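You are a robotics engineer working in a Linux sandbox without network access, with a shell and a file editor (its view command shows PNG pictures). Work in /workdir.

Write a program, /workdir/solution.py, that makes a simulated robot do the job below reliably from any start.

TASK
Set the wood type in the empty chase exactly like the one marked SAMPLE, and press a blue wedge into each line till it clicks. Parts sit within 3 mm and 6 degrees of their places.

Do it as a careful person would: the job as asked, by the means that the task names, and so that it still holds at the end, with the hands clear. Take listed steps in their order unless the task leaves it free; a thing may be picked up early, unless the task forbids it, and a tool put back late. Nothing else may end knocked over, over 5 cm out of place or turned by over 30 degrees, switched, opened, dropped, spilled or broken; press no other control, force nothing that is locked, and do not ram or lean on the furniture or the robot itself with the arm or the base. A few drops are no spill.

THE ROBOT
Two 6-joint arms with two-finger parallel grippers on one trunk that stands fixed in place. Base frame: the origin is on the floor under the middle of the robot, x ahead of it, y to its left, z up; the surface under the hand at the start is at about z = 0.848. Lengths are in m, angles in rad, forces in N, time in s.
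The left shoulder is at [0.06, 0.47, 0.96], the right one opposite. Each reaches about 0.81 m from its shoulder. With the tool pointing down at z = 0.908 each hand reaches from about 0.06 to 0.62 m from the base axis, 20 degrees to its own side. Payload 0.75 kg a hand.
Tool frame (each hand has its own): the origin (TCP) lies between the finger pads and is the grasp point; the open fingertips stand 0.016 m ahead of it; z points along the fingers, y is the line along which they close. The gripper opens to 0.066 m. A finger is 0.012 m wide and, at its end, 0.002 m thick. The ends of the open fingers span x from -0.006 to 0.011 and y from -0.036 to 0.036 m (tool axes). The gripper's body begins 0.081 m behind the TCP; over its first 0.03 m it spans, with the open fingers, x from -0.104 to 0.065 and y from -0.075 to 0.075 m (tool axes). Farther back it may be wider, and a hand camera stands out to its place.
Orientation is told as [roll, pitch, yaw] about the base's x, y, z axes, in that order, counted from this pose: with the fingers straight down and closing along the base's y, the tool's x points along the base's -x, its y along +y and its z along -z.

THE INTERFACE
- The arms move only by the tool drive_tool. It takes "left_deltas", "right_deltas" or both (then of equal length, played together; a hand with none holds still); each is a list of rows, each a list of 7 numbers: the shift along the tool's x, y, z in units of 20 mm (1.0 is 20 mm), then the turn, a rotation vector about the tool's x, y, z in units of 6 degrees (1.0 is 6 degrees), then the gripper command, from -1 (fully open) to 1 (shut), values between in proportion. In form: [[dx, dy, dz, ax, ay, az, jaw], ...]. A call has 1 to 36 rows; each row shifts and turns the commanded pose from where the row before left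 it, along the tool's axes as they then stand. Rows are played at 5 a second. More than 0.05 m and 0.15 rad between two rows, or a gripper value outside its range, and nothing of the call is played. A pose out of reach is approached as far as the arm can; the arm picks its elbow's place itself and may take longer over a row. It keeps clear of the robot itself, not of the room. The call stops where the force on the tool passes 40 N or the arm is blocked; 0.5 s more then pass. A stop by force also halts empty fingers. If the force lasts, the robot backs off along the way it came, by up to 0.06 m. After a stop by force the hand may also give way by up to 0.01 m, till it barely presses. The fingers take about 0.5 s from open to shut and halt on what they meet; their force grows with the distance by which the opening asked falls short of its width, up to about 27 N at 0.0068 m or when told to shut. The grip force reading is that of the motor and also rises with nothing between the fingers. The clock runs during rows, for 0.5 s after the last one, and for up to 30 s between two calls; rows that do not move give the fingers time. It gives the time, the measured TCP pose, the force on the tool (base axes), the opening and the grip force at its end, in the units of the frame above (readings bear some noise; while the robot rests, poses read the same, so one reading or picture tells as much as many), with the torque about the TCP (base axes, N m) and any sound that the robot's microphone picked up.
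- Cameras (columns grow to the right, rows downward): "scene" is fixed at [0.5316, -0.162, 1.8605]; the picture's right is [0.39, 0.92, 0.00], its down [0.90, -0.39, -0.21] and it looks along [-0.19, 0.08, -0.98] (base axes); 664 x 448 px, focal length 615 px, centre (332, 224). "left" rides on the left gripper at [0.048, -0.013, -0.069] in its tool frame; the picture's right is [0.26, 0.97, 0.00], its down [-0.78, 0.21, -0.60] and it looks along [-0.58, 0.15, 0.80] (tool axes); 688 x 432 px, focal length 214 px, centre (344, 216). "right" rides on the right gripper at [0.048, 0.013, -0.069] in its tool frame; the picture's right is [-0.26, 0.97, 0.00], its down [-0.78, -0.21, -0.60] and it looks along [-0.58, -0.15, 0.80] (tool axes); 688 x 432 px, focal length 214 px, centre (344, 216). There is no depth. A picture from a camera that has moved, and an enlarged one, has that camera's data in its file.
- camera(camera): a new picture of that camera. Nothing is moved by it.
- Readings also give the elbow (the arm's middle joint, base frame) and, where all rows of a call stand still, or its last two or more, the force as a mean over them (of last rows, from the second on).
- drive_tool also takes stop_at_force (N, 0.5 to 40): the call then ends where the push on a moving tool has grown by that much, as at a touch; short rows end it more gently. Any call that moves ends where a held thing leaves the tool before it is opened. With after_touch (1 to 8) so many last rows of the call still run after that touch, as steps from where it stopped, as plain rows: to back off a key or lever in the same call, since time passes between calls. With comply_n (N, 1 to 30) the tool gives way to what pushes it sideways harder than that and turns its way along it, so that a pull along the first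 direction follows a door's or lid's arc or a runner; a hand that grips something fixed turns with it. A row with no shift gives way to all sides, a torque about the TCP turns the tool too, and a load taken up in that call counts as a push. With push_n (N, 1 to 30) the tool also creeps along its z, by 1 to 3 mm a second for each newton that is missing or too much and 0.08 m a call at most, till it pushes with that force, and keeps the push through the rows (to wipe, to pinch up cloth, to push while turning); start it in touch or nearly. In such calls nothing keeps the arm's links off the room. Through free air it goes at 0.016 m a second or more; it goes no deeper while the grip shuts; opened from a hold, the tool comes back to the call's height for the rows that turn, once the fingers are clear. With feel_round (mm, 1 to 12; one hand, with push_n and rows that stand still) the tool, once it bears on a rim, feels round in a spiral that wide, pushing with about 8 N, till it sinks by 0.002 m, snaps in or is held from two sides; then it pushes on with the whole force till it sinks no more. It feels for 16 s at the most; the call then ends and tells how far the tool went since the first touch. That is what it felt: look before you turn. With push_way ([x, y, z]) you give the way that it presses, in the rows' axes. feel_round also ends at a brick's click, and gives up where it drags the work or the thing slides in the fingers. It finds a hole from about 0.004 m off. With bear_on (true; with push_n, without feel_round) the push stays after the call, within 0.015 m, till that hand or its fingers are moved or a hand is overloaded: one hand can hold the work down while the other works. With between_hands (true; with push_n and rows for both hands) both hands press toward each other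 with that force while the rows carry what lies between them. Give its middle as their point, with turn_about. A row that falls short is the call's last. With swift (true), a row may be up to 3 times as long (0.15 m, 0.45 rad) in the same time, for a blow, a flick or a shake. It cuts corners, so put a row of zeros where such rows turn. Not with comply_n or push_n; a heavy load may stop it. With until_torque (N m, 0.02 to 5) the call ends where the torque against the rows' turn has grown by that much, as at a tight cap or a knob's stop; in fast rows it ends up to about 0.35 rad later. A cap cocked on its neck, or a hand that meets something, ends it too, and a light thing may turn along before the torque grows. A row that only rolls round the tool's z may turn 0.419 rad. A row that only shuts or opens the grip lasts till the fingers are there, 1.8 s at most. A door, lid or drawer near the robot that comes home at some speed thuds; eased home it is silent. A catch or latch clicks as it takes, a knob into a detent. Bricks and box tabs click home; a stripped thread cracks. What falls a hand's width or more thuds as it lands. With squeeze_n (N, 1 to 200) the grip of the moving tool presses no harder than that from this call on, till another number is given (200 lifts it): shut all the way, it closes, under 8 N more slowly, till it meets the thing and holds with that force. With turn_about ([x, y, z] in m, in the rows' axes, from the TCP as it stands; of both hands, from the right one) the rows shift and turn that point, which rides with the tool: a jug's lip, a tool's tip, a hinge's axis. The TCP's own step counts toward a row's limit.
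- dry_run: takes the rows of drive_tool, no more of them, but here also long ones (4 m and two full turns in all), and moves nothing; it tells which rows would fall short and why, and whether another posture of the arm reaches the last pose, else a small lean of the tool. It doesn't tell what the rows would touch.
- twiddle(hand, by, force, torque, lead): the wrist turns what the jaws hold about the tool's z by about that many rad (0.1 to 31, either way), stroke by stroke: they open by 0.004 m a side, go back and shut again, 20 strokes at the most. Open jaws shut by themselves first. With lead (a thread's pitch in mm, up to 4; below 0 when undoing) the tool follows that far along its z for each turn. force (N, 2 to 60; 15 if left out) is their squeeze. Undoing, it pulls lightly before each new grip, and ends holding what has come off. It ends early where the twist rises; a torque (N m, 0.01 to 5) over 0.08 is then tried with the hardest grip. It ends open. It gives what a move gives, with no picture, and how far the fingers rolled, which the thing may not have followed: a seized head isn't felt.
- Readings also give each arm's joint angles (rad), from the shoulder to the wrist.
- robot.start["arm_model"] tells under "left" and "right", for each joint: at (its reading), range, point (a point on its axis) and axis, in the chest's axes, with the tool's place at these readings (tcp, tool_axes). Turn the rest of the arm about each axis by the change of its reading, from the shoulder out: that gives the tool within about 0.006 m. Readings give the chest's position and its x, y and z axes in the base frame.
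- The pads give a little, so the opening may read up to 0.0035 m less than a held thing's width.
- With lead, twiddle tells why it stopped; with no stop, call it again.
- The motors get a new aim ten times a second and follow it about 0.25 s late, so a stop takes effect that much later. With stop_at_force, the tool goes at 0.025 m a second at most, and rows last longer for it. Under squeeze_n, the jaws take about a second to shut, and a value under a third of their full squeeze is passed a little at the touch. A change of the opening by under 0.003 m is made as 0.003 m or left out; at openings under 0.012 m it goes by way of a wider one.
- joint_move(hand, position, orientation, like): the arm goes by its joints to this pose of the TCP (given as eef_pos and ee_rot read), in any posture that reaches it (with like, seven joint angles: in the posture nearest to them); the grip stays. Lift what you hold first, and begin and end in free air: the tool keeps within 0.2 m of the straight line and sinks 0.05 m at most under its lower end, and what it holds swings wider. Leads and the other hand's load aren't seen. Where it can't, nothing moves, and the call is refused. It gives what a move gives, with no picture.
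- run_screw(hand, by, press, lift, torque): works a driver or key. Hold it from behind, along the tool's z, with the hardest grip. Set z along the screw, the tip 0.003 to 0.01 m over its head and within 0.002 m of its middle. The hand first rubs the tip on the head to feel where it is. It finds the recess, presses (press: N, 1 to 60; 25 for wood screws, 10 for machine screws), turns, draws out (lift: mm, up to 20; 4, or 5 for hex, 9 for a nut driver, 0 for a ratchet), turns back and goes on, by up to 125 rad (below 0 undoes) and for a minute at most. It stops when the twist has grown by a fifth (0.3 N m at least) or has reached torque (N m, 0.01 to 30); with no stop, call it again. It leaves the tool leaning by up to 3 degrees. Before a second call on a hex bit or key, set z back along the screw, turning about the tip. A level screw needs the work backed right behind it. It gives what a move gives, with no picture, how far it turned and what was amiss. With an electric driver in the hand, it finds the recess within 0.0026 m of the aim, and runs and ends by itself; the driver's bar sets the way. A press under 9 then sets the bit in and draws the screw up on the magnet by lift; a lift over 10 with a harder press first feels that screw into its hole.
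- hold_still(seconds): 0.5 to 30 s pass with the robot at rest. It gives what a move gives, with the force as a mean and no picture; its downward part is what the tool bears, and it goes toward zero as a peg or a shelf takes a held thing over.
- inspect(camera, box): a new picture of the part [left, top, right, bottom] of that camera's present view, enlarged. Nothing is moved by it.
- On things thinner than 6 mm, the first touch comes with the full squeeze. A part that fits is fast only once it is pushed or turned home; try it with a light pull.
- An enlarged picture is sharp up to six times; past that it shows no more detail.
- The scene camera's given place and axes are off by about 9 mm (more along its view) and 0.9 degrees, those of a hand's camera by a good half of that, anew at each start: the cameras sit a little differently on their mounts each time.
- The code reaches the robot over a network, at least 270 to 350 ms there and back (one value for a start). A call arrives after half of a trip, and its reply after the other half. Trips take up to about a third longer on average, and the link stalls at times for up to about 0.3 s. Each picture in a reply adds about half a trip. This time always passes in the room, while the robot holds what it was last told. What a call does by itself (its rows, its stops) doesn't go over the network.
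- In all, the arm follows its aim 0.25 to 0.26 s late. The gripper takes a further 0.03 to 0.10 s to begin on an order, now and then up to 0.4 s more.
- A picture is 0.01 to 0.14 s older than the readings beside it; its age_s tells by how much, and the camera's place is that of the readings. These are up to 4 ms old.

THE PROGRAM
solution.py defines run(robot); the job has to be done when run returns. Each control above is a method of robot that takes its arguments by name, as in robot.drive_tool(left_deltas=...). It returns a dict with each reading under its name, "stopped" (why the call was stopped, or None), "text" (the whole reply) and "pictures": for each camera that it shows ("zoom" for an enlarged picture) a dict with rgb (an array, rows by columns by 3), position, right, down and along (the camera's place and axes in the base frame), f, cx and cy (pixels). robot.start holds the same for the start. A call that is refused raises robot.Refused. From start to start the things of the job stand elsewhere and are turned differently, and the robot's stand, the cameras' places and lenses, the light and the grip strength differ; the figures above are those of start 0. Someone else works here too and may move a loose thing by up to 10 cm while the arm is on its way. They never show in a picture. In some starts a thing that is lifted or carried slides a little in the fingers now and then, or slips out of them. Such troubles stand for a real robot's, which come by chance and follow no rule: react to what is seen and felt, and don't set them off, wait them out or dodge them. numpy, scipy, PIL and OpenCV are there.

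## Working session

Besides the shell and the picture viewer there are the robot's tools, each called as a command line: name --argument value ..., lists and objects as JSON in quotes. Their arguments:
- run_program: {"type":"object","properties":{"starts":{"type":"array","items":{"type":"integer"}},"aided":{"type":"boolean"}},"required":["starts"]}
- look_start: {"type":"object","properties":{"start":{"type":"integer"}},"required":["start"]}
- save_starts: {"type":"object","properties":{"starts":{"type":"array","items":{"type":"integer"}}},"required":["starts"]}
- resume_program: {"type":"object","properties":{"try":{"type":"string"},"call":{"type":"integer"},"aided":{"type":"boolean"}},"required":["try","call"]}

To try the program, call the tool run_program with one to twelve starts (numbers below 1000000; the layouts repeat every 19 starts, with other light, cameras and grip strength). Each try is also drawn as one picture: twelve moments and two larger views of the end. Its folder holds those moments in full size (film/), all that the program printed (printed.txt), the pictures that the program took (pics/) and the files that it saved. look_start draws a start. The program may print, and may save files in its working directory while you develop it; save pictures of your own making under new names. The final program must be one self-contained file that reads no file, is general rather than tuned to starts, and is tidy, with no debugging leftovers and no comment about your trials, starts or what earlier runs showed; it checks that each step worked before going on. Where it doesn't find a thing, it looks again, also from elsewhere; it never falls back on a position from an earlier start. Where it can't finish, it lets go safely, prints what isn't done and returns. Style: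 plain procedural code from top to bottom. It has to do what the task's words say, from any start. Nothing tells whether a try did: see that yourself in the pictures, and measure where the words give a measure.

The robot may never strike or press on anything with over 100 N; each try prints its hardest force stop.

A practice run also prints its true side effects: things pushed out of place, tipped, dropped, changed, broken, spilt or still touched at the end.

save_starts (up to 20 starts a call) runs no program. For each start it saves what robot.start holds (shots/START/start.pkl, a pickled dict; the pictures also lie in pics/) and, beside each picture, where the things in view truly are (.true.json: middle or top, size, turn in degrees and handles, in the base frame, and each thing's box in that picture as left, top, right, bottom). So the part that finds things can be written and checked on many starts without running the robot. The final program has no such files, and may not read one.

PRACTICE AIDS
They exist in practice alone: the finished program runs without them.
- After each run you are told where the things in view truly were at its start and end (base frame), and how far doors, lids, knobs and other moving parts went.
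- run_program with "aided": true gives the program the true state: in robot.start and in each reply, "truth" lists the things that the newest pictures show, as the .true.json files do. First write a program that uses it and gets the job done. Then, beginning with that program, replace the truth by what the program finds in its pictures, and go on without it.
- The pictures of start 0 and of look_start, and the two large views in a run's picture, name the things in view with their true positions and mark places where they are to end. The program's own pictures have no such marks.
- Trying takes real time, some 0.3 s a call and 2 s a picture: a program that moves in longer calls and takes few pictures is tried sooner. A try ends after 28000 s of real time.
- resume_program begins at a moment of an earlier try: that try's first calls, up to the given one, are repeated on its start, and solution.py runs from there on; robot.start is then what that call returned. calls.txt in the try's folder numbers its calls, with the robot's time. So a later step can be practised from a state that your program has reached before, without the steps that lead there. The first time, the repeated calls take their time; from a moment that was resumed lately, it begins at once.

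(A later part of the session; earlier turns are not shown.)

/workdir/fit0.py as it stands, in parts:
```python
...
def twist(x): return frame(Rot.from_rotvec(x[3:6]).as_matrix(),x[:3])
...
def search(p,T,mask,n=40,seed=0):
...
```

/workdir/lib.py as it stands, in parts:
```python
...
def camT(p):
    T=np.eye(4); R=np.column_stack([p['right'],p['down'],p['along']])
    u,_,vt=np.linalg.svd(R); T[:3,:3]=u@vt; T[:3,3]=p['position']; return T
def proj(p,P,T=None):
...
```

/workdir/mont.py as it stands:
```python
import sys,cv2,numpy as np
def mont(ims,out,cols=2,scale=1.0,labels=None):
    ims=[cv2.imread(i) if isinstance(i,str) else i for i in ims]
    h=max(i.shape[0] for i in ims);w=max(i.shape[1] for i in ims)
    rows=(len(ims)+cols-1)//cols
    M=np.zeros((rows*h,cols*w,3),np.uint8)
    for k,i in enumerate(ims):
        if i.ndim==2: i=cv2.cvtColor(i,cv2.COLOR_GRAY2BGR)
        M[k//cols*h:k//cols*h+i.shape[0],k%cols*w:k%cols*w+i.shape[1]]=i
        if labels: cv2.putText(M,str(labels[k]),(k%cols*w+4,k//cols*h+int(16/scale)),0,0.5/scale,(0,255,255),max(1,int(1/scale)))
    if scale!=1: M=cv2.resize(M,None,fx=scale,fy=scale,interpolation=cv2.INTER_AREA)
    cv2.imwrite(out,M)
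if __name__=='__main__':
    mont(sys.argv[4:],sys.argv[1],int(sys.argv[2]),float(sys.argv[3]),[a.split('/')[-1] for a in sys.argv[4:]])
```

```bash
mkdir -p /workdir/src; cd /workdir/src; cat > p1_base.py <<'EOF'
"""Copy the SAMPLE forme into the empty chase and lock each line with a wedge.

The scene camera reads the sample and lists the loose parts. The hand cameras measure each
part and the chase from close by. Poses are 4x4 matrices in the base frame. A part's or a
chase's own frame stands under its middle, with x along the line of type and z up.
"""
from types import SimpleNamespace

import cv2
import numpy as np
from scipy import ndimage
from scipy.spatial.transform import Rotation

SIDE = {"left": 1.0, "right": -1.0}
DOWN = np.diag([-1.0, 1.0, -1.0])
UPPER_ARM = np.array([0.0595, 0.0, 0.3])
FOREARM = 0.3
HAND = 0.1998
FINGERTIP = np.array([0.005, 0.0, 0.0142])
PAD = FINGERTIP - [0.0, 0.0, 0.004]

CHASE_SIZE = np.array([0.1791, 0.1626, 0.016])
CHASE_FLOOR = 0.006
LINE_LENGTH = 0.1515
LINE_WIDTH = 0.031
LINES = (0.052, 0.0, -0.052)
BODY = 0.030
BLOCK_HEIGHT = 0.021
RELIEF = 0.002
WEDGE_WIDTH, WEDGE_FOOT, WEDGE_TAPER, WEDGE_HEIGHT = 0.017, 0.010, 0.009, 0.022
TRAY_FLOOR = 0.004

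WOOD, DARK, RED, BLUE, GREEN = range(5)


# ---------------------------------------------------------------- geometry

def frame(rotation=np.eye(3), position=(0.0, 0.0, 0.0)):
    pose = np.eye(4)
    pose[:3, :3] = rotation
    pose[:3, 3] = position
    return pose


def shift(x, y, z):
    return frame(position=(x, y, z))


def turn(axis, angle):
    i, j = {"x": (1, 2), "y": (2, 0), "z": (0, 1)}[axis]
    pose = np.eye(4)
    pose[i, i] = pose[j, j] = np.cos(angle)
    pose[j, i] = np.sin(angle)
    pose[i, j] = -pose[j, i]
    return pose


def inverse(pose):
    return frame(pose[:3, :3].T, -pose[:3, :3].T @ pose[:3, 3])


def carry(pose, points):
    return np.asarray(points) @ pose[:3, :3].T + pose[:3, 3]


def from_twist(twist):
    return frame(cv2.Rodrigues(np.array(twist[3:6], float))[0], twist[:3])


def to_twist(pose):
    return np.r_[pose[:3, 3], Rotation.from_matrix(pose[:3, :3]).as_rotvec()]


def unit(vectors):
    return vectors / np.maximum(np.linalg.norm(vectors, axis=-1, keepdims=True), 1e-12)


def ramp(values, low, high):
    return np.clip((values - low) / (high - low), 0.0, 1.0)


def spaced(start, end, step):
    count = max(2, int(round(np.linalg.norm(np.subtract(end, start)) / step)))
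    return np.linspace(start, end, 2 * count + 1)[1::2]


def yaw_of(pose):
    return np.arctan2(pose[1, 0], pose[0, 0])


def shoulder(hand):
    return np.array([0.06, 0.47 * SIDE[hand], 0.96])


def forward(hand, q):
    return (shift(*shoulder(hand)) @ turn("z", q[0]) @ turn("y", q[1]) @ shift(*UPPER_ARM)
            @ turn("y", q[2]) @ shift(0, 0, FOREARM)
            @ turn("z", q[3]) @ turn("y", q[4]) @ turn("z", q[5]) @ shift(0, 0, HAND))


def joints_for(hand, tool):
    wrist = carry(tool, [0, 0, -HAND]) - shoulder(hand)
    upper = np.linalg.norm(UPPER_ARM)
    crank = np.arctan2(UPPER_ARM[0], UPPER_ARM[2])
    bend = np.arccos(np.clip((wrist @ wrist - upper ** 2 - FOREARM ** 2) / (2 * upper * FOREARM), -1, 1))
    waist = np.arctan2(wrist[1], wrist[0])
    lift = (np.arctan2(np.hypot(wrist[0], wrist[1]), wrist[2]) - crank
            - np.arctan2(FOREARM * np.sin(bend), upper + FOREARM * np.cos(bend)))
    rest = (turn("z", waist) @ turn("y", lift + bend + crank)).T @ tool
    return np.array([waist, lift, bend + crank, np.arctan2(rest[1, 2], rest[0, 2]),
                     np.arccos(np.clip(rest[2, 2], -1, 1)), np.arctan2(rest[2, 1], -rest[2, 0])])


# ---------------------------------------------------------------- models of the things

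def edge_rows(start, end, first, second, step):
    """Samples of an edge: place, direction and the normals of the two faces that meet there."""
    way = unit(np.subtract(end, start))
    return [(point, way, first, second) for point in spaced(start, end, step)]


def prism(section, depth, colour, step):
    """A convex body whose x-z section, given anticlockwise, is drawn out along y."""
    ends = np.array([[0, -depth / 2, 0], [0, depth / 2, 0]])
    outline = np.array([(x, 0.0, z) for x, z in section])
    following = np.roll(outline, -1, axis=0)
    normals = unit(np.cross([0, 1, 0], following - outline))
    edges, skin = [], []
    for start, end, normal, before in zip(outline, following, normals, np.roll(normals, 1, axis=0)):
        edges += edge_rows(start + ends[0], start + ends[1], normal, before, step)
        for cap in ends:
            edges += edge_rows(start + cap, end + cap, normal, unit(cap), step)
        skin += [(a + b, normal) for a in spaced(start, end, step) for b in spaced(*ends, step)]
    low, high = outline.min(axis=0) + ends[0], outline.max(axis=0) + ends[1]
    for x in spaced(low[0], high[0], step):
        for z in spaced(low[2], high[2], step):
            if np.all(np.sum(([x, 0, z] - outline) * normals, axis=1) < 0):
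                skin += [(cap + [x, 0, z], unit(cap)) for cap in ends]
    return SimpleNamespace(edges=np.array(edges), skin=np.array(skin), paint=np.full(len(skin), colour),
                           colour=colour, size=high - low, step=step, marks=np.zeros((0, 3)),
                           corners=np.vstack([outline + cap for cap in ends]), symmetric=False)


def box(width, depth, height, colour, step):
    return prism([(-width / 2, 0), (width / 2, 0), (width / 2, height), (-width / 2, height)], depth, colour, step)


def wedge_model():
    half = [(WEDGE_FOOT / 2, 0), (WEDGE_WIDTH / 2, WEDGE_TAPER), (WEDGE_WIDTH / 2, WEDGE_HEIGHT)]
    model = prism(half + [(-x, z) for x, z in half[::-1]], BODY, BLUE, 0.0015)
    model.symmetric = True
    return model


def chase_model():
    """The dark frame with the rims and floors of its three lines and its white label."""
    model = box(*CHASE_SIZE, DARK, 0.004)
    top, up = CHASE_SIZE[2], np.array([0.0, 0.0, 1.0])
    square = np.array([(-1, -1, 0), (1, -1, 0), (1, 1, 0), (-1, 1, 0), (-1, -1, 0)]) / 2
    label_middle, label_size = np.array([0, -0.0743, top]), np.array([0.0702, 0.0117, 1])
    edges = []
    for y in LINES:
        rim = square * [LINE_LENGTH, LINE_WIDTH, 0] + [0, y, top]
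        for start, end in zip(rim, rim[1:]):
            inward, depth = unit(np.cross(up, end - start)), up * (top - CHASE_FLOOR)
            edges += edge_rows(start, end, up, inward, model.step)
            edges += edge_rows(start - depth, end - depth, inward, inward, 2 * model.step)
    label = square * label_size + label_middle
    for start, end in zip(label, label[1:]):
        edges += edge_rows(start, end, up, up, model.step)
    model.edges = np.vstack([model.edges, edges])
    points = model.skin[:, 0]
    on_label = np.all(np.abs(points - label_middle) < label_size / 2, axis=1) & (points[:, 2] == top)
    in_line = (np.abs(points[:, 0]) < LINE_LENGTH / 2) & (np.abs(points[:, 1:2] - LINES).min(axis=1) < LINE_WIDTH / 2)
    model.marks = points[on_label]
    model.skin, model.paint = model.skin[~on_label & ~in_line], model.paint[~on_label & ~in_line]
    return model


def finger_model(opening):
    """The outline of the two fingertips as the hand's own camera sees it, in the tool frame."""
    outline = np.array([(-0.0089, 0.0025, -0.011), (0.0, 0.0, 0.0142), (0.010, 0.0, 0.0142),
                        (0.010, 0.0017, 0.0142), (0.015, 0.0130, -0.011)])
    edges = []
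    for side in (-1, 1):
        points = (outline + [0, opening / 2, 0]) * [1, side, 1]
        for start, end in zip(points, points[1:]):
            edges += [(point, side * unit(end - start)) for point in spaced(start, end, 0.001)]
    return np.array(edges)


def probes(model, eye):
    """Points seen from the eye, the colour to look for at each and whether it should be there."""
    seen = np.sum((eye - model.skin[:, 0]) * model.skin[:, 1], axis=1)
    share = seen[seen > 0] / np.linalg.norm(eye - model.skin[seen > 0, 0], axis=1)
    place, _, first, second = model.edges.transpose(1, 0, 2)
    outer = np.sum((eye - place) * first, axis=1) * np.sum((eye - place) * second, axis=1) < 0
    outer &= np.any(np.abs(place[:, :2]) > model.size[:2] / 2 - 0.005, axis=1)
    beside = np.vstack([(place + k * model.step * unit(first + second))[outer] for k in (1, 2)] + [model.marks])
    count = len(beside)
    return (np.vstack([model.skin[seen > 0, 0], beside]), np.r_[model.paint[seen > 0], np.full(count, model.colour)],
            np.r_[share, -np.ones(count)])


# ---------------------------------------------------------------- pictures

def colour_maps(rgb):
    """How much each pixel looks like wood, dark grey, red, blue and green, from 0 to 1."""
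    smooth = cv2.GaussianBlur(rgb.astype(np.float32) / 255, (0, 0), 0.7)
    hue, sat, value = cv2.split(cv2.cvtColor(smooth, cv2.COLOR_RGB2HSV))
    warm = (hue > 15) & (hue < 55) & (sat > 0.3) & (value > 0.3)
    table_hue = np.median(np.r_[hue[warm & (hue < 31) & (sat > 0.55)], np.full(2000, 26.0)])
    light = np.percentile(np.r_[value[warm], np.full(200, 0.6)], 75)
    green = ramp(sat, 0.12, 0.22) * ramp(np.abs(hue - 135), 50, 35)
    return cv2.merge([
        ramp(hue - table_hue, 3, 8) * ramp(hue, 80, 60) * ramp(sat, 0.15, 0.28) * ramp(value / light, 0.12, 0.2),
        ramp(value / light, 0.8, 0.6) * ramp(sat * value / light, 0.22, 0.14) * (1 - green),
        ramp(np.abs(hue - 180), 160, 170) * ramp(sat, 0.3, 0.45),
        ramp(np.abs(hue - 214), 26, 18) * ramp(sat, 0.42, 0.55) * ramp(value / light, 0.12, 0.2),
        green * np.ones_like(value / light)]).astype(np.float32)


def view_of(picture):
    axes = Rotation.from_matrix(np.column_stack([picture["right"], picture["down"], picture["along"]]))
    rgb = np.asarray(picture["rgb"])
    return SimpleNamespace(rgb=rgb, maps=colour_maps(rgb), f=picture["f"],
                           tones=cv2.GaussianBlur(np.sqrt(rgb.astype(np.float32) + 20), (0, 0), 0.7),
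                           centre=np.array([picture["cx"], picture["cy"]]) - 0.5,
                           pose=frame(axes.as_matrix(), picture["position"]), tool=None, opening=None)


def project(view, points):
    local = (np.asarray(points) - view.pose[:3, 3]) @ view.pose[:3, :3]
    return local[..., :2] / np.maximum(local[..., 2:], 1e-3) * view.f + view.centre


def sample(image, pixels):
    """The image at pixels laid out as rows by columns by 2."""
    grid = pixels.astype(np.float32)
    layers = [cv2.remap(layer, grid, None, cv2.INTER_LINEAR, borderMode=cv2.BORDER_REPLICATE)
              for layer in cv2.split(image)]
    return np.stack(layers, axis=-1)


def in_picture(view, pixels):
    return np.all((pixels > 2) & (pixels < np.array(view.rgb.shape[1::-1]) - 3), axis=-1)


def top_view(view, pose, half_x, half_y, step):
    """The colour maps on a grid in the x-y plane of a pose, indexed [x, y], and the grid itself."""
    xs, ys = (np.arange(-round(half / step), round(half / step) + 1) * step for half in (half_x, half_y))
    grid = np.stack(np.meshgrid(xs, ys, [0.0], indexing="ij"), axis=-1)[:, :, 0]
    pixels = project(view, carry(pose, grid))
    return sample(view.maps, pixels) * in_picture(view, pixels)[..., None], grid


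def in_sight(view, points, screens):
    """Which points are in the picture and hidden neither by the fingers nor by the screens."""
    eye = view.pose[:3, 3]
    clear = in_picture(view, project(view, points))
    for model, pose in screens:
        start = carry(inverse(pose), eye)
        rays = carry(inverse(pose), points) - start + 1e-9
        bounds = np.array([model.corners.min(axis=0) - 0.003, model.corners.max(axis=0) + 0.003])
        cuts = (bounds[:, None] - start) / rays
        clear &= cuts.min(axis=0).max(axis=1) > np.minimum(cuts.max(axis=0).min(axis=1), 1)
    if view.tool is not None:
        start = carry(inverse(view.tool), eye)
        rays = carry(inverse(view.tool), points) - start
        along = np.clip((np.linspace(-0.05, 0.016, 23)[:, None] - start[2]) / np.maximum(rays[:, 2], 1e-6), 0, 1)
        x, y, z = np.moveaxis(start + along[..., None] * rays, -1, 0)
        back, out = 0.0165 - z, np.abs(y) - view.opening / 2
        clear &= ~np.any((back > 0) & (out > -0.0015) & (out < 0.003 + 0.45 * back) & (x > -0.001 - 0.22 * back)
                         & (x < 0.011 + 0.25 * back + 0.008 * (back > 0.055)), axis=0)
    return clear


# ---------------------------------------------------------------- fitting models to pictures

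def probes_in_view(view, things, screens):
    found = []
    for model, pose in things:
        points, paint, weight = probes(model, carry(inverse(pose), view.pose[:3, 3]))
        found.append((carry(pose, points), paint, weight))
    points, paint, weight = (np.concatenate(column) for column in zip(*found))
    clear = in_sight(view, points, screens)
    return points[clear], paint[clear], weight[clear]


def colours_at(maps, pixels, paint):
    column = np.clip(pixels[..., 0] + 0.5, 0, maps.shape[1] - 1).astype(int)
    row = np.clip(pixels[..., 1] + 0.5, 0, maps.shape[0] - 1).astype(int)
    return maps[row, column, paint]


def likeness(view, model, pose, screens=()):
    """The share of a model's colours that the picture shows at this pose."""
    points, paint, weight = probes_in_view(view, [(model, pose)], screens)
    if len(points) < 40:
        return 0.0
    return 0.5 + (colours_at(view.maps, project(view, points), paint) - 0.5) @ weight / np.abs(weight).sum()


def fit_colours(view, pose, doubt, things, screens=()):
    """Search, within the covariance doubt, for the pose at which the things' colours fit best."""
    points, paint, weight = probes_in_view(view, things, screens)
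    if len(points) < 40:
        return pose
    dice = np.random.default_rng(0)
    chosen = dice.permutation(len(points))[:700]
    points, paint, weight = carry(inverse(pose), points[chosen]), paint[chosen], weight[chosen]
    root = np.linalg.cholesky(doubt)
    seen = inverse(view.pose) @ pose
    blur = np.sqrt(np.trace(doubt[:3, :3]) / 3) * view.f / max(seen[2, 3], 0.05)
    best, spread = np.zeros((1, 6)), 1.5
    while spread * blur > 1.0 or spread > 0.5:
        size = 2 * int(min(0.4 * spread * blur, 8)) + 1
        maps = cv2.blur(view.maps, (size, size))
        count = 1500 if spread * blur > 20 else 400
        tries = np.vstack([best, best[dice.integers(len(best), size=count)] + dice.normal(0, spread, (count, 6))])
        twists = tries @ root.T
        turns = (seen[:3, :3] @ Rotation.from_rotvec(twists[:, 3:]).as_matrix()).transpose(0, 2, 1)
        local = points @ turns + carry(seen, twists[:, :3])[:, None]
        pixels = local[..., :2] / np.maximum(local[..., 2:], 1e-3) * view.f + view.centre
        score = colours_at(maps, pixels, paint) @ weight / np.abs(weight).sum() - 0.002 * np.sum(tries ** 2, axis=1)
        best, spread = tries[np.argsort(-score)[:12]], spread * 0.6
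    return pose @ from_twist(root @ best[0])


def find_edges(view, points, ways, reach, colour=None):
    """The nearest clear edge across each model edge: its pixel, the normal and whether there is one."""
    pixels = project(view, points)
    along = unit(project(view, points + 1e-4 * ways) - pixels)
    across = along[:, ::-1] * [-1, 1]
    offsets = np.arange(-reach - 1, reach + 1.01, 0.5)
    line = pixels[:, None] + offsets[:, None] * across[:, None]
    profile = sample(view.tones, np.concatenate([line + k * along[:, None] for k in (-1.5, 0, 1.5)]))
    profile = profile.reshape(3, len(points), -1, 3).mean(axis=0)
    slope = np.linalg.norm(profile[:, 2:] - profile[:, :-2], axis=2)
    before, here, after = slope[:, :-2], slope[:, 1:-1], slope[:, 2:]
    score = np.minimum(here, 0.8) * (here >= np.maximum(before, after)) * np.exp(-(offsets[2:-2] / reach) ** 2)
    if colour is not None:
        shade = np.ascontiguousarray(view.maps[..., colour])
        score *= 0.15 + 0.85 * sample(shade, line[:, 2:-2] + 2 * across[:, None])[..., 0]
    pick = np.arange(len(points)), score.argmax(axis=1)
    fine = 0.25 * (before[pick] - after[pick]) / np.minimum(before[pick] - 2 * here[pick] + after[pick], -1e-6)
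    return pixels + (offsets[2:-2][pick[1]] + fine)[:, None] * across, across, score[pick] > 0.12


def edges_in_view(view, model, pose, screens):
    """The model's visible edges, directed so that the body lies on the positive side of an outline."""
    place, way, first, second = model.edges.transpose(1, 0, 2)
    to_eye = unit(carry(inverse(pose), view.pose[:3, 3]) - place)
    facing = np.sort([np.sum(to_eye * first, axis=1), np.sum(to_eye * second, axis=1)], axis=0)
    shown = (facing[1] > 0.12) & ((facing[0] < 0.02) | (facing[0] > 0.12)) & in_sight(view, carry(pose, place), screens)
    outward = np.sum(np.cross(to_eye, way) * (first + second), axis=1, keepdims=True)
    return place[shown], (way * np.where(outward < 0, -1, 1))[shown]


def fit_edges(view, model, pose, expected, doubt, screens=(), reaches=(7, 5, 3, 2, 2)):
    """Draw a pose onto the picture's edges; also gives the share of the edges that were found."""
    stiffness = np.linalg.inv(doubt)
    share = 0.0
    for reach in reaches:
        points, ways = edges_in_view(view, model, pose, screens)
        if len(points) < 20:
            return pose, 0.0
        pixels, across, found = find_edges(view, carry(pose, points), ways @ pose[:3, :3].T, reach,
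                                           None if model.colour == DARK else model.colour)
        gaps = np.array([np.sum((project(view, carry(pose @ from_twist(nudge), points)) - pixels) * across, axis=1)
                         for nudge in np.vstack([np.zeros(6), 1e-5 * np.eye(6)])])
        slopes = (gaps[1:] - gaps[0]) / 1e-5
        strain = stiffness @ to_twist(inverse(expected) @ pose)
        step = np.zeros(6)
        for _ in range(6):
            weighted = slopes * found / (1 + ((gaps[0] + step @ slopes) * 4 / reach) ** 2)
            step = -np.linalg.solve(weighted @ slopes.T + stiffness, weighted @ gaps[0] + strain)
        pose = pose @ from_twist(step)
        share = np.mean(found & (np.abs(gaps[0] + step @ slopes) < 1.0))
    return pose, share


def spread_of(*sigmas):
    return np.diag(np.square(sigmas))


EOF
cat > p2_scene.py <<'EOF'
# ---------------------------------------------------------------- reading the table

def stencil(view, model, pose, level, half, step):
    """A model's probes as weights on a top view grid at the given level, centred over the pose."""
    eye = view.pose[:3, 3]
    points, paint, weight = probes(model, carry(inverse(pose), eye))
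    points = carry(pose, points)
    points += (eye - points) * (level - points[:, 2:]) / (eye[2] - points[:, 2:])
    cells = np.clip(np.rint((points[:, :2] - pose[:2, 3]) / step).astype(int) + half, 0, 2 * half)
    shape = (2 * half + 1, 2 * half + 1, 4)
    index = np.ravel_multi_index((cells[:, 0], cells[:, 1], paint), shape)
    return np.bincount(index, weight, np.prod(shape)).reshape(shape).astype(np.float32)


def find_chases(view, model, table):
    """Rough poses of the chases in a wide view, best first."""
    step, middle = 0.004, shift(0.45, 0.0, table)
    maps, grid = top_view(view, middle @ shift(0, 0, CHASE_SIZE[2]), 0.4, 0.8, step)
    dark = np.where(in_picture(view, project(view, carry(middle, grid))), maps[..., DARK] - 0.5, 0)
    yaws = np.radians(np.arange(0, 360, 4))
    scores = []
    for yaw in yaws:
        weights = stencil(view, model, middle @ turn("z", yaw), table + CHASE_SIZE[2], 36, step)[..., DARK]
        weights = np.where(weights > 0, weights / weights[weights > 0].sum(), -weights / weights[weights < 0].sum())
        scores.append(cv2.filter2D(dark, -1, weights, borderType=cv2.BORDER_CONSTANT))
    scores, poses = np.array(scores), []
    while scores.max() > 0.4 and len(poses) < 4:
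        k, i, j = np.unravel_index(scores.argmax(), scores.shape)
        poses.append(middle @ shift(*grid[i, j]) @ turn("z", yaws[k]))
        scores[:, np.linalg.norm(grid - grid[i, j], axis=2) < 0.14] = 0
    return poses


def fit_chase(view, model, rough, height_doubt, screens=()):
    """The pose of a chase near a rough one, its label to the front, and how well it fits."""
    doubt = spread_of(0.004, 0.004, height_doubt, 1e-5, 1e-5, 0.04)
    pose = fit_colours(view, rough, doubt, [(model, rough)], screens)
    pose = max((pose, pose @ turn("z", np.pi)),
               key=lambda way: np.median(sample(view.tones, project(view, carry(way, model.marks))[None])))
    pose, share = fit_edges(view, model, pose, pose, doubt, screens)
    return pose, share


def read_line(view, sample_pose, y):
    """The models of the parts in one line of the sample with their places along it, wedge last."""
    step = 0.00025
    half = LINE_LENGTH / 2 + 0.004
    face, grid = top_view(view, sample_pose @ shift(0, y, CHASE_FLOOR + BLOCK_HEIGHT + RELIEF / 2), half, 0.02, step)
    xs, ys = grid[:, 0, 0], grid[0, :, 1]
    face = face[:, np.abs(ys) < BODY / 2]
    blue = face[..., BLUE].mean(axis=1) > 0.5
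    if blue.sum() * step < WEDGE_WIDTH / 2:
        return None
    way = np.sign(xs[blue].mean())
    first, last = -way * LINE_LENGTH / 2, way * (LINE_LENGTH / 2 - WEDGE_WIDTH)
    ink = face[..., DARK] + face[..., RED] > face[..., WOOD]
    ink[np.abs(xs - (first + last) / 2) > abs(last - first) / 2 - 0.001] = False
    ink[:, :6] = ink[:, -6:] = False
    labels, count = ndimage.label(ndimage.binary_opening(ink, np.ones((6, 6))))
    glyphs = [labels == k for k in range(1, count + 1) if np.sum(labels == k) * step ** 2 > 6e-5]
    glyphs.sort(key=lambda glyph: way * xs[glyph.any(axis=1)].mean())
    if len(glyphs) < 2:
        return None
    middles = np.array([xs[glyph.any(axis=1)].mean() for glyph in glyphs])
    halves = (np.eye(len(glyphs), len(glyphs) + 1) + np.eye(len(glyphs), len(glyphs) + 1, 1)) / 2
    inner = np.linalg.lstsq(halves[:, 1:-1], middles - halves[:, [0, -1]] @ [first, last], rcond=None)[0]
    seams = np.r_[first, inner, last]
    line = []
    for glyph, middle, width, place in zip(glyphs, middles, np.abs(np.diff(seams)), halves @ seams):
        if not -0.002 < width - np.ptp(xs[glyph.any(axis=1)]) < 0.012 or width > 0.04:
            return None
        model = box(width, BODY, BLOCK_HEIGHT, WOOD, 0.0015)
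        points = model.skin[:, 0]
        i = np.rint((points[:, 0] + middle - xs[0]) / step).astype(int)
        j = np.clip((points[:, 1] + BODY / 2) / step, 0, glyph.shape[1] - 1).astype(int)
        raised = glyph[i, j] & (model.skin[:, 1, 2] > 0.5)
        model.paint[raised] = RED if face[..., RED][glyph].mean() > 0.4 else DARK
        model.skin[raised, 0, 2] += RELIEF
        cut = glyph[ndimage.find_objects(glyph.astype(int))[0]]
        model.symmetric = np.sum(cut & cut[::-1, ::-1]) > 0.88 * cut.sum()
        model.glyph = cv2.resize(cut.astype(np.float32), (24, 24), interpolation=cv2.INTER_AREA)
        line.append((model, place))
    return line + [(wedge_model(), way * (LINE_LENGTH - WEDGE_WIDTH) / 2)]


def find_parts(view, middle, shapes):
    """Rough poses of parts lying round a point: (evidence, model, pose), clearest first.

    Each shape is a model with the pose in which it rests over the origin.
    """
    step, half = 0.0015, 19
    level = middle[2, 3] + BLOCK_HEIGHT
    maps, grid = top_view(view, middle @ shift(0, 0, BLOCK_HEIGHT), 0.27, 0.27, step)
    body = ndimage.binary_closing(maps[..., [WOOD, RED, BLUE]].sum(axis=2) > 0.5, np.ones((7, 7)))
    cells = np.argwhere(ndimage.binary_erosion(body, np.ones((5, 5)))[half:-half, half:-half])
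    guesses = [(model, turn("z", yaw) @ rest) for model, rest in shapes
               for yaw in np.radians(np.arange(0, 180 if model.symmetric and rest[2, 2] > 0.9 else 360, 7.5))]
    weights = np.array([stencil(view, model, middle @ pose, level, half, step).ravel() for model, pose in guesses])
    perfect = np.maximum(weights, 0).sum(axis=1)
    windows = np.lib.stride_tricks.sliding_window_view(maps[..., :4], (2 * half + 1, 2 * half + 1, 4))[:, :, 0]
    evidence, choice = np.zeros(len(cells)), np.zeros(len(cells), int)
    for start in range(0, len(cells), 1000):
        i, j = cells[start:start + 1000].T
        score = 3 * (windows[i, j].reshape(len(i), -1) @ weights.T) - 2 * perfect
        evidence[start:start + 1000], choice[start:start + 1000] = score.max(axis=1), score.argmax(axis=1)
    found = []
    while len(cells) and evidence.max() > 30:
        k = evidence.argmax()
        model, pose = guesses[choice[k]]
        found.append((evidence[k], model, middle @ shift(*grid[tuple(cells[k] + half)]) @ pose))
        evidence[np.linalg.norm(cells - cells[k], axis=1) * step < 0.016] = 0
    return found


EOF
cd ..; cat > dev.py <<'EOF'
import glob,pickle,json,time,sys
for f in sorted(glob.glob('/workdir/src/p*.py')): exec(compile(open(f).read(),f,'exec'))
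from mont import mont
np.set_printoptions(precision=2,suppress=True,linewidth=170)
def overlay(view,things,screens=(),gain=0.7,im=None,col=(0,0,255)):
    if im is None: im=(255*(view.rgb[:,:,::-1]/255.)**gain).astype(np.uint8).copy()
    for model,pose in things:
        for u,v in project(view,carry(pose,edges_in_view(view,model,pose,screens)[0])):
            cv2.circle(im,(int(u*16),int(v*16)),12,col,-1,cv2.LINE_AA,4)
    return im
def showmaps(view):
    return np.clip(view.maps@np.array([[80,200,230],[110,110,110],[0,0,255],[255,80,0],[0,110,0]]),0,255).astype(np.uint8)
EOF
cat > t1.py <<'EOF'
from dev import *
M=chase_model();ims=[]
for st in range(19):
    s=pickle.load(open(f'shots/{st}/start.pkl','rb'));v=view_of(s['pictures']['scene'])
    t=time.time();P=find_chases(v,M,0.85)
    tr=json.load(open(f'shots/{st}/pics/000_scene.true.json'))['things'][0]
    print(st,tr['centre'][:2],tr['yaw'],[(p[:2,3].round(3).tolist(),round(np.degrees(yaw_of(p)))) for p in P],round(time.time()-t,2))
for st in (0,4,10):
    log=pickle.load(open(f'runs/005_start{st}/log.pkl','rb'));L={t:r for n,t,c,r in log}
    v=view_of(L['scene']['pictures']['scene']);P=sorted(find_chases(v,M,0.85)[:2],key=lambda p:-p[1,3])
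    vc=view_of(L['zchase']['pictures']['zoom']);C,sh=fit_chase(vc,M,P[0],0.015);print(C[:3,3]*1e3,np.degrees(yaw_of(C)),sh,likeness(vc,M,C))
    vs=view_of(L['zsample']['pictures']['zoom']);P[1][2,3]=C[2,3]
    full=box(LINE_LENGTH,BODY,0.023,WOOD,0.02)
    S,sh=fit_chase(vs,M,P[1],0.005,[(full,P[1]@shift(0,y,CHASE_FLOOR)) for y in LINES]);print(S[:3,3]*1e3,np.degrees(yaw_of(S)),sh)
    lines=[read_line(vs,S,y) for y in LINES]
    for l in lines: print(l and [(round(m.size[0]*1e3,1),bool(m.symmetric)) for m,x in l])
    vt=view_of(L['ztrayall']['pictures']['zoom']);t=time.time()
    F=find_parts(vt,shift(0.42,0.13,C[2,3]+.004),[(m,np.eye(4)) for l in lines if l for m,x in l]);print(time.time()-t,[int(f[0]) for f in F],np.array([likeness(vt,m,p) for e,m,p in F]))
    if st==0: ims=[overlay(vs,[(M,S)]+[(m,S@shift(x,y,CHASE_FLOOR)) for l,y in zip(lines,LINES) if l for m,x in l]),showmaps(vs),overlay(vt,[f[1:] for f in F]),showmaps(vt)]
mont(ims,'v/a.png',2)
EOF
python3 t1.py
```

```text
Traceback (most recent call last):
  File "/workdir/t1.py", line 4, in <module>
    s=pickle.load(open(f'shots/{st}/start.pkl','rb'));v=view_of(s['pictures']['scene'])
                                                        ~~~~~~~^^^^^^^^^^^^^^^^^^^^^^^^
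  File "/workdir/src/p1_base.py", line 226, in view_of
    return SimpleNamespace(rgb=rgb, maps=colour_maps(rgb), f=picture["f"],
                                         ~~~~~~~~~~~^^^^^
  File "/workdir/src/p1_base.py", line 215, in colour_maps
    return cv2.merge([
           ~~~~~~~~~^^
cv2.error: OpenCV(4.12.0) /io/opencv/modules/core/src/merge.dispatch.cpp:130: error: (-215:Assertion failed) mv[i].size == mv[0].size && mv[i].depth() == depth in function 'merge'
```

```bash
cd /workdir; cat > ed.py <<'EOF'
import glob
def rep(old,new,count=1):
    hits=[f for f in sorted(glob.glob('/workdir/src/p*.py')) if old in open(f).read()]
    assert len(hits)==1,('hits',hits,old[:80])
    s=open(hits[0]).read(); assert count==0 or s.count(old)==count,(s.count(old),old[:80])
    open(hits[0],'w').write(s.replace(old,new))
def redef(name,new):
    import re
    for f in sorted(glob.glob('/workdir/src/p*.py')):
        s=open(f).read();m=re.search(r'^def '+name+r'\(.*?(?=^\S|\Z)',s[:],re.S|re.M) if False else None
        i=s.find('\ndef '+name+'(')
        if i<0: continue
        j=s.find('\n\n\n',i+1)
        j=len(s) if j<0 else j+3
        open(f,'w').write(s[:i+1]+(new.strip('\n')+'\n\n\n' if new.strip() else '')+s[j:]);return
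    raise KeyError(name)
EOF
python3 - <<'EOF'
from ed import *
rep("table_hue = np.median(np.r_[hue[warm & (hue < 31) & (sat > 0.55)], np.full(2000, 26.0)])","table_hue = float(np.median(np.r_[hue[warm & (hue < 31) & (sat > 0.55)], np.full(2000, 26.0)]))")
rep("light = np.percentile(np.r_[value[warm], np.full(200, 0.6)], 75)","value /= np.percentile(np.r_[value[warm], np.full(200, 0.6)], 75)")
rep("green * np.ones_like(value / light)]).astype(np.float32)","green])")
rep("value / light","value",0)
EOF
python3 t1.py
```

```text
0 [0.404, -0.206] -94.0 [([0.398, -0.192], -96), ([0.398, -0.4], -96), ([0.13, -0.48], 88), ([0.19, 0.368], 156)] 0.43
1 [0.41, -0.261] 167.0 [([0.422, -0.248], 168), ([0.438, -0.476], -84), ([0.13, -0.48], 88), ([0.186, 0.484], 128)] 0.4
2 [0.436, -0.095] -96.0 [([0.442, -0.088], -96), ([0.498, -0.312], -76), ([0.742, -0.476], -176), ([0.494, 0.516], -64)] 0.39
3 [0.421, -0.158] -84.0 [([0.43, -0.148], -84), ([0.478, -0.372], -96), ([0.134, -0.504], 0), ([0.134, 0.52], 180)] 0.39
4 [0.391, -0.113] -90.0 [([0.386, -0.128], -92), ([0.41, -0.348], -96), ([0.13, -0.512], 92), ([0.134, 0.376], 92)] 0.4
5 [0.367, -0.256] -81.0 [([0.41, -0.5], -100), ([0.374, -0.264], 96), ([0.118, -0.508], -88)] 0.41
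6 [0.355, -0.112] -95.0 [([0.402, -0.34], -100), ([0.358, -0.12], -96), ([0.17, -0.428], 76), ([0.134, 0.48], -92)] 0.41
7 [0.401, -0.188] -93.0 [([0.394, -0.2], -92), ([0.386, -0.416], -100), ([0.13, 0.484], 88), ([0.13, -0.508], 88)] 0.43
8 [0.47, -0.186] -95.0 [([0.47, -0.2], -96), ([0.442, -0.436], -92), ([0.13, -0.52], 88)] 0.43
9 [0.455, -0.119] -103.0 [([0.462, -0.128], -104), ([0.41, -0.344], -96), ([0.326, -0.688], -96), ([0.134, 0.496], 180)] 0.42
10 [0.384, -0.182] -90.0 [([0.374, -0.172], -88), ([0.39, -0.404], -80), ([0.13, -0.496], 88), ([0.174, 0.476], 60)] 0.42
11 [0.478, -0.219] -80.0 [([0.466, -0.436], -100), ([0.474, -0.22], -80), ([0.118, -0.496], -92), ([0.218, 0.376], 116)] 0.41
12 [0.426, -0.096] -99.0 [([0.402, -0.336], -112), ([0.426, -0.112], -100), ([0.138, -0.396], 76), ([0.686, -0.572], 172)] 0.44
13 [0.386, -0.207] -102.0 [([0.374, -0.232], -104), ([0.37, -0.476], -80), ([0.122, -0.536], 76), ([0.142, 0.388], 68)] 0.43
14 [0.428, -0.195] -95.0 [([0.438, -0.172], -96), ([0.462, -0.392], -92), ([0.13, -0.508], 0), ([0.234, 0.352], 124)] 0.44
15 [0.389, -0.164] -85.0 [([0.386, -0.376], -88), ([0.406, -0.16], -88), ([0.13, -0.484], -92)] 0.43
16 [0.46, -0.143] -87.0 [([0.438, -0.152], -88), ([0.446, -0.384], -68), ([0.13, -0.44], 88), ([0.126, 0.28], 84)] 0.43
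17 [0.418, -0.202] -88.0 [([0.426, -0.428], -100), ([0.434, -0.208], 80), ([0.646, -0.68], -104), ([0.114, -0.504], -92)] 0.43
18 [0.469, -0.221] -98.0 [([0.446, -0.216], -100), ([0.438, -0.424], -88), ([0.726, -0.644], 168)] 0.42
[ 396.54 -192.96  840.9 ] -94.64885635245467 0.9540816326530612 0.9974961749352171
[ 397.41 -402.1   839.76] -95.91822812320379 0.8144329896907216
[(np.float64(23.4), False), (np.float64(35.0), False), (np.float64(27.5), False), (np.float64(25.5), False), (np.float64(23.1), False), (np.float64(17.0), True)]
[(np.float64(19.0), True), (np.float64(22.9), False), (np.float64(32.5), False), (np.float64(11.3), True), (np.float64(30.4), False), (np.float64(18.5), True), (np.float64(17.0), True)]
[(np.float64(23.9), False), (np.float64(28.8), True), (np.float64(25.0), False), (np.float64(32.7), False), (np.float64(24.1), False), (np.float64(17.0), True)]
0.34260106086730957 [344, 325, 305, 293, 284, 251, 238, 219, 212, 184, 174, 170, 165, 155, 150, 128, 104, 97, 82] [0.91 0.92 0.91 0.9  0.94 0.93 0.89 0.94 0.93 0.96 0.91 0.93 0.9  0.92 0.89 0.94 0.88 0.88 0.93]
[ 383.49 -127.11  848.44] -90.65040923753946 0.9133986928104575 0.9923266615926993
[ 411.36 -347.91  855.45] -95.58917171662574 0.9948453608247423
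[(np.float64(24.4), False), (np.float64(34.7), False), (np.float64(28.0), False), (np.float64(25.0), False), (np.float64(22.4), False), (np.float64(17.0), True)]
[(np.float64(19.6), True), (np.float64(22.9), False), (np.float64(32.9), False), (np.float64(11.4), True), (np.float64(30.4), False), (np.float64(17.4), False), (np.float64(17.0), True)]
None
0.268829345703125 [251, 217, 201, 201, 198, 195, 193, 181, 176, 165, 157, 133, 113, 84, 82, 78, 41, 35] [0.85 0.92 0.84 0.87 0.86 0.93 0.92 0.88 0.89 0.96 0.92 0.87 0.83 0.86 0.85 0.86 0.79 0.86]
[ 374.19 -174.31  853.41] -88.88396246398472 0.933993399339934 0.9803956628529947
[ 390.87 -404.35  851.71] -81.6246672336178 0.9786096256684492
[(np.float64(23.9), False), (np.float64(34.2), False), (np.float64(28.0), False), (np.float64(25.1), False), (np.float64(23.4), False), (np.float64(17.0), True)]
[(np.float64(19.6), True), (np.float64(21.7), False), (np.float64(33.4), False), (np.float64(10.4), True), (np.float64(31.0), False), (np.float64(18.3), True), (np.float64(17.0), True)]
[(np.float64(24.3), False), (np.float64(28.1), True), (np.float64(25.2), False), (np.float64(32.4), False), (np.float64(24.4), False), (np.float64(17.0), True)]
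0.382981538772583 [381, 370, 352, 331, 328, 324, 289, 278, 256, 248, 243, 235, 191, 182, 175, 175, 161, 143, 100] [0.93 0.92 0.92 0.96 0.91 0.96 0.9  0.95 0.96 0.92 0.9  0.87 0.9  0.91 0.91 0.87 0.81 0.92 0.89]
```

View /workdir/v/a.png

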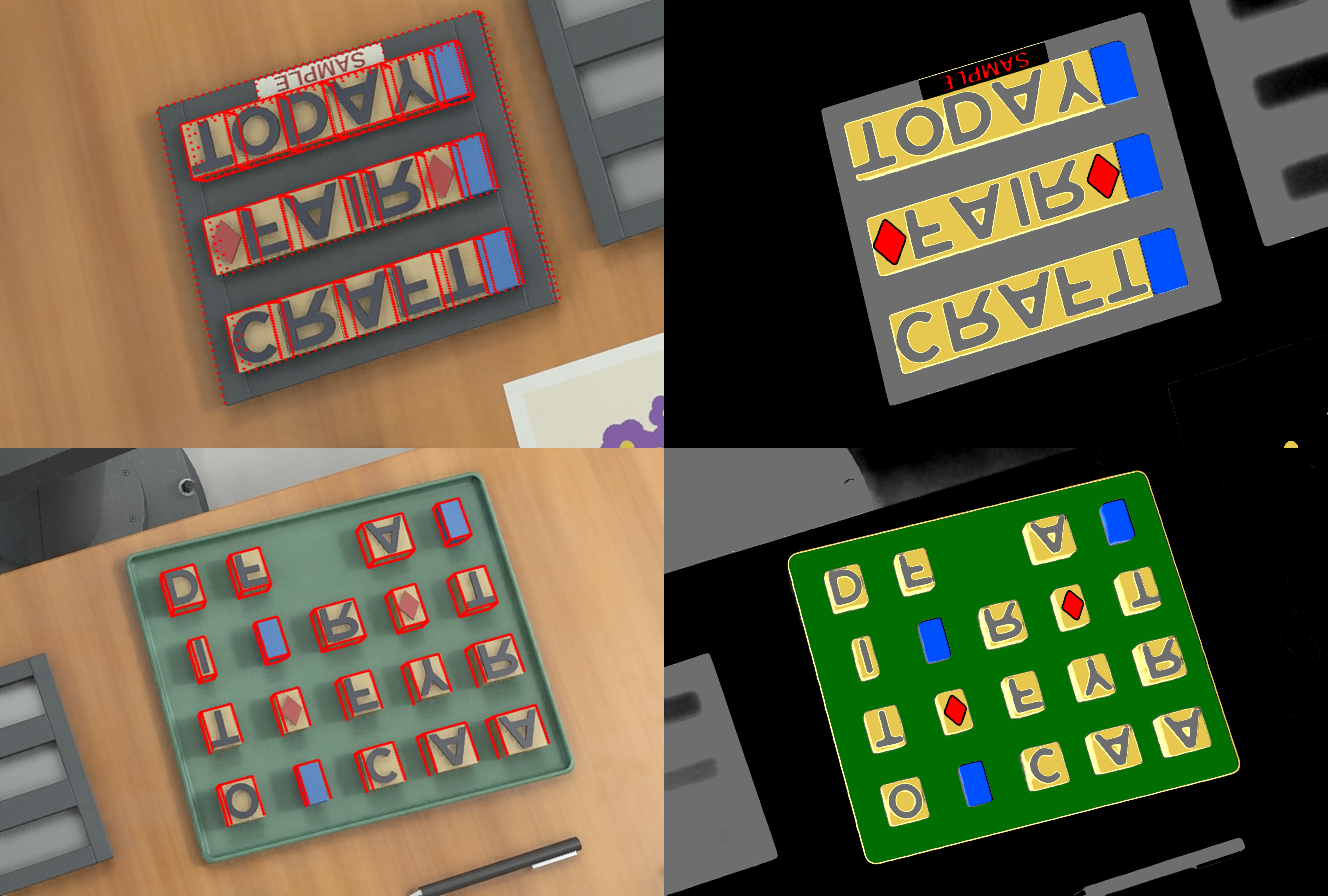

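```bash
cd /workdir; cat > t2.py <<'EOF'
from dev import *
from scipy.optimize import least_squares
log=pickle.load(open('runs/004_start0/log.pkl','rb'))
V=[view_of(r['pictures']['zoom']) for n,t,c,r in log if t=='wedge' and n=='inspect']
def pts(g):
    w,f,t,h,d=g
    return [np.array([(w/2,-d/2,h),(-w/2,-d/2,h),(w/2,d/2,h),(w/2,-d/2,t),(-w/2,-d/2,t),(f/2,-d/2,0),(-f/2,-d/2,0)]),
            np.array([(-w/2,-d/2,h),(-w/2,d/2,h),(w/2,d/2,h),(w/2,-d/2,h),(-w/2,-d/2,t),(-w/2,d/2,t),(-f/2,-d/2,0),(-f/2,d/2,0)])]
U=[np.array([(1018,723),(1115,748),(968,855),(1017,678),(1109,695),(1028,660),(1087,671)])-[688,432],np.array([(934,1199),(1096,1234),(1066,1284),(923,1251),(946,1148),(1095,1182),(953,1129),(1085,1162)])-[688,864]]
P0=shift(0.357,0.218,0.852)@turn('z',np.radians(-99))
def f(x):
    return np.concatenate([(project(v,carry(P0@from_twist(x[4+6*i:10+6*i]),p))-u).ravel() for i,(v,p,u) in enumerate(zip(V,pts(np.r_[x[:4],.030]),U))]+[x[7:10]/.03,x[13:16]/.03])
s=least_squares(f,np.r_[.017,.01,.009,.022,np.zeros(12)],x_scale=.01);print(s.x[:4]*1e3,s.x[4:]*1e3,s.fun)
EOF
python3 t2.py
```

```text
[16.42 11.05  7.79 21.56] [ -9.49   0.08  -0.49  31.91 -28.81 117.1   -2.93   8.79  -0.72 -14.67  40.38 143.32] [ 0.34  0.59  0.75 -0.94  1.15  0.28 -1.09 -1.6  -2.81  4.4   1.18 -3.48  0.51  0.78  3.89 -0.45 -2.58  0.35 -0.01 -0.6  -0.39  1.22  0.67 -1.72 -1.45 -0.13 -4.43 -0.09
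  4.19  1.54  1.06 -0.96  3.9  -0.49  1.35  4.78]
```

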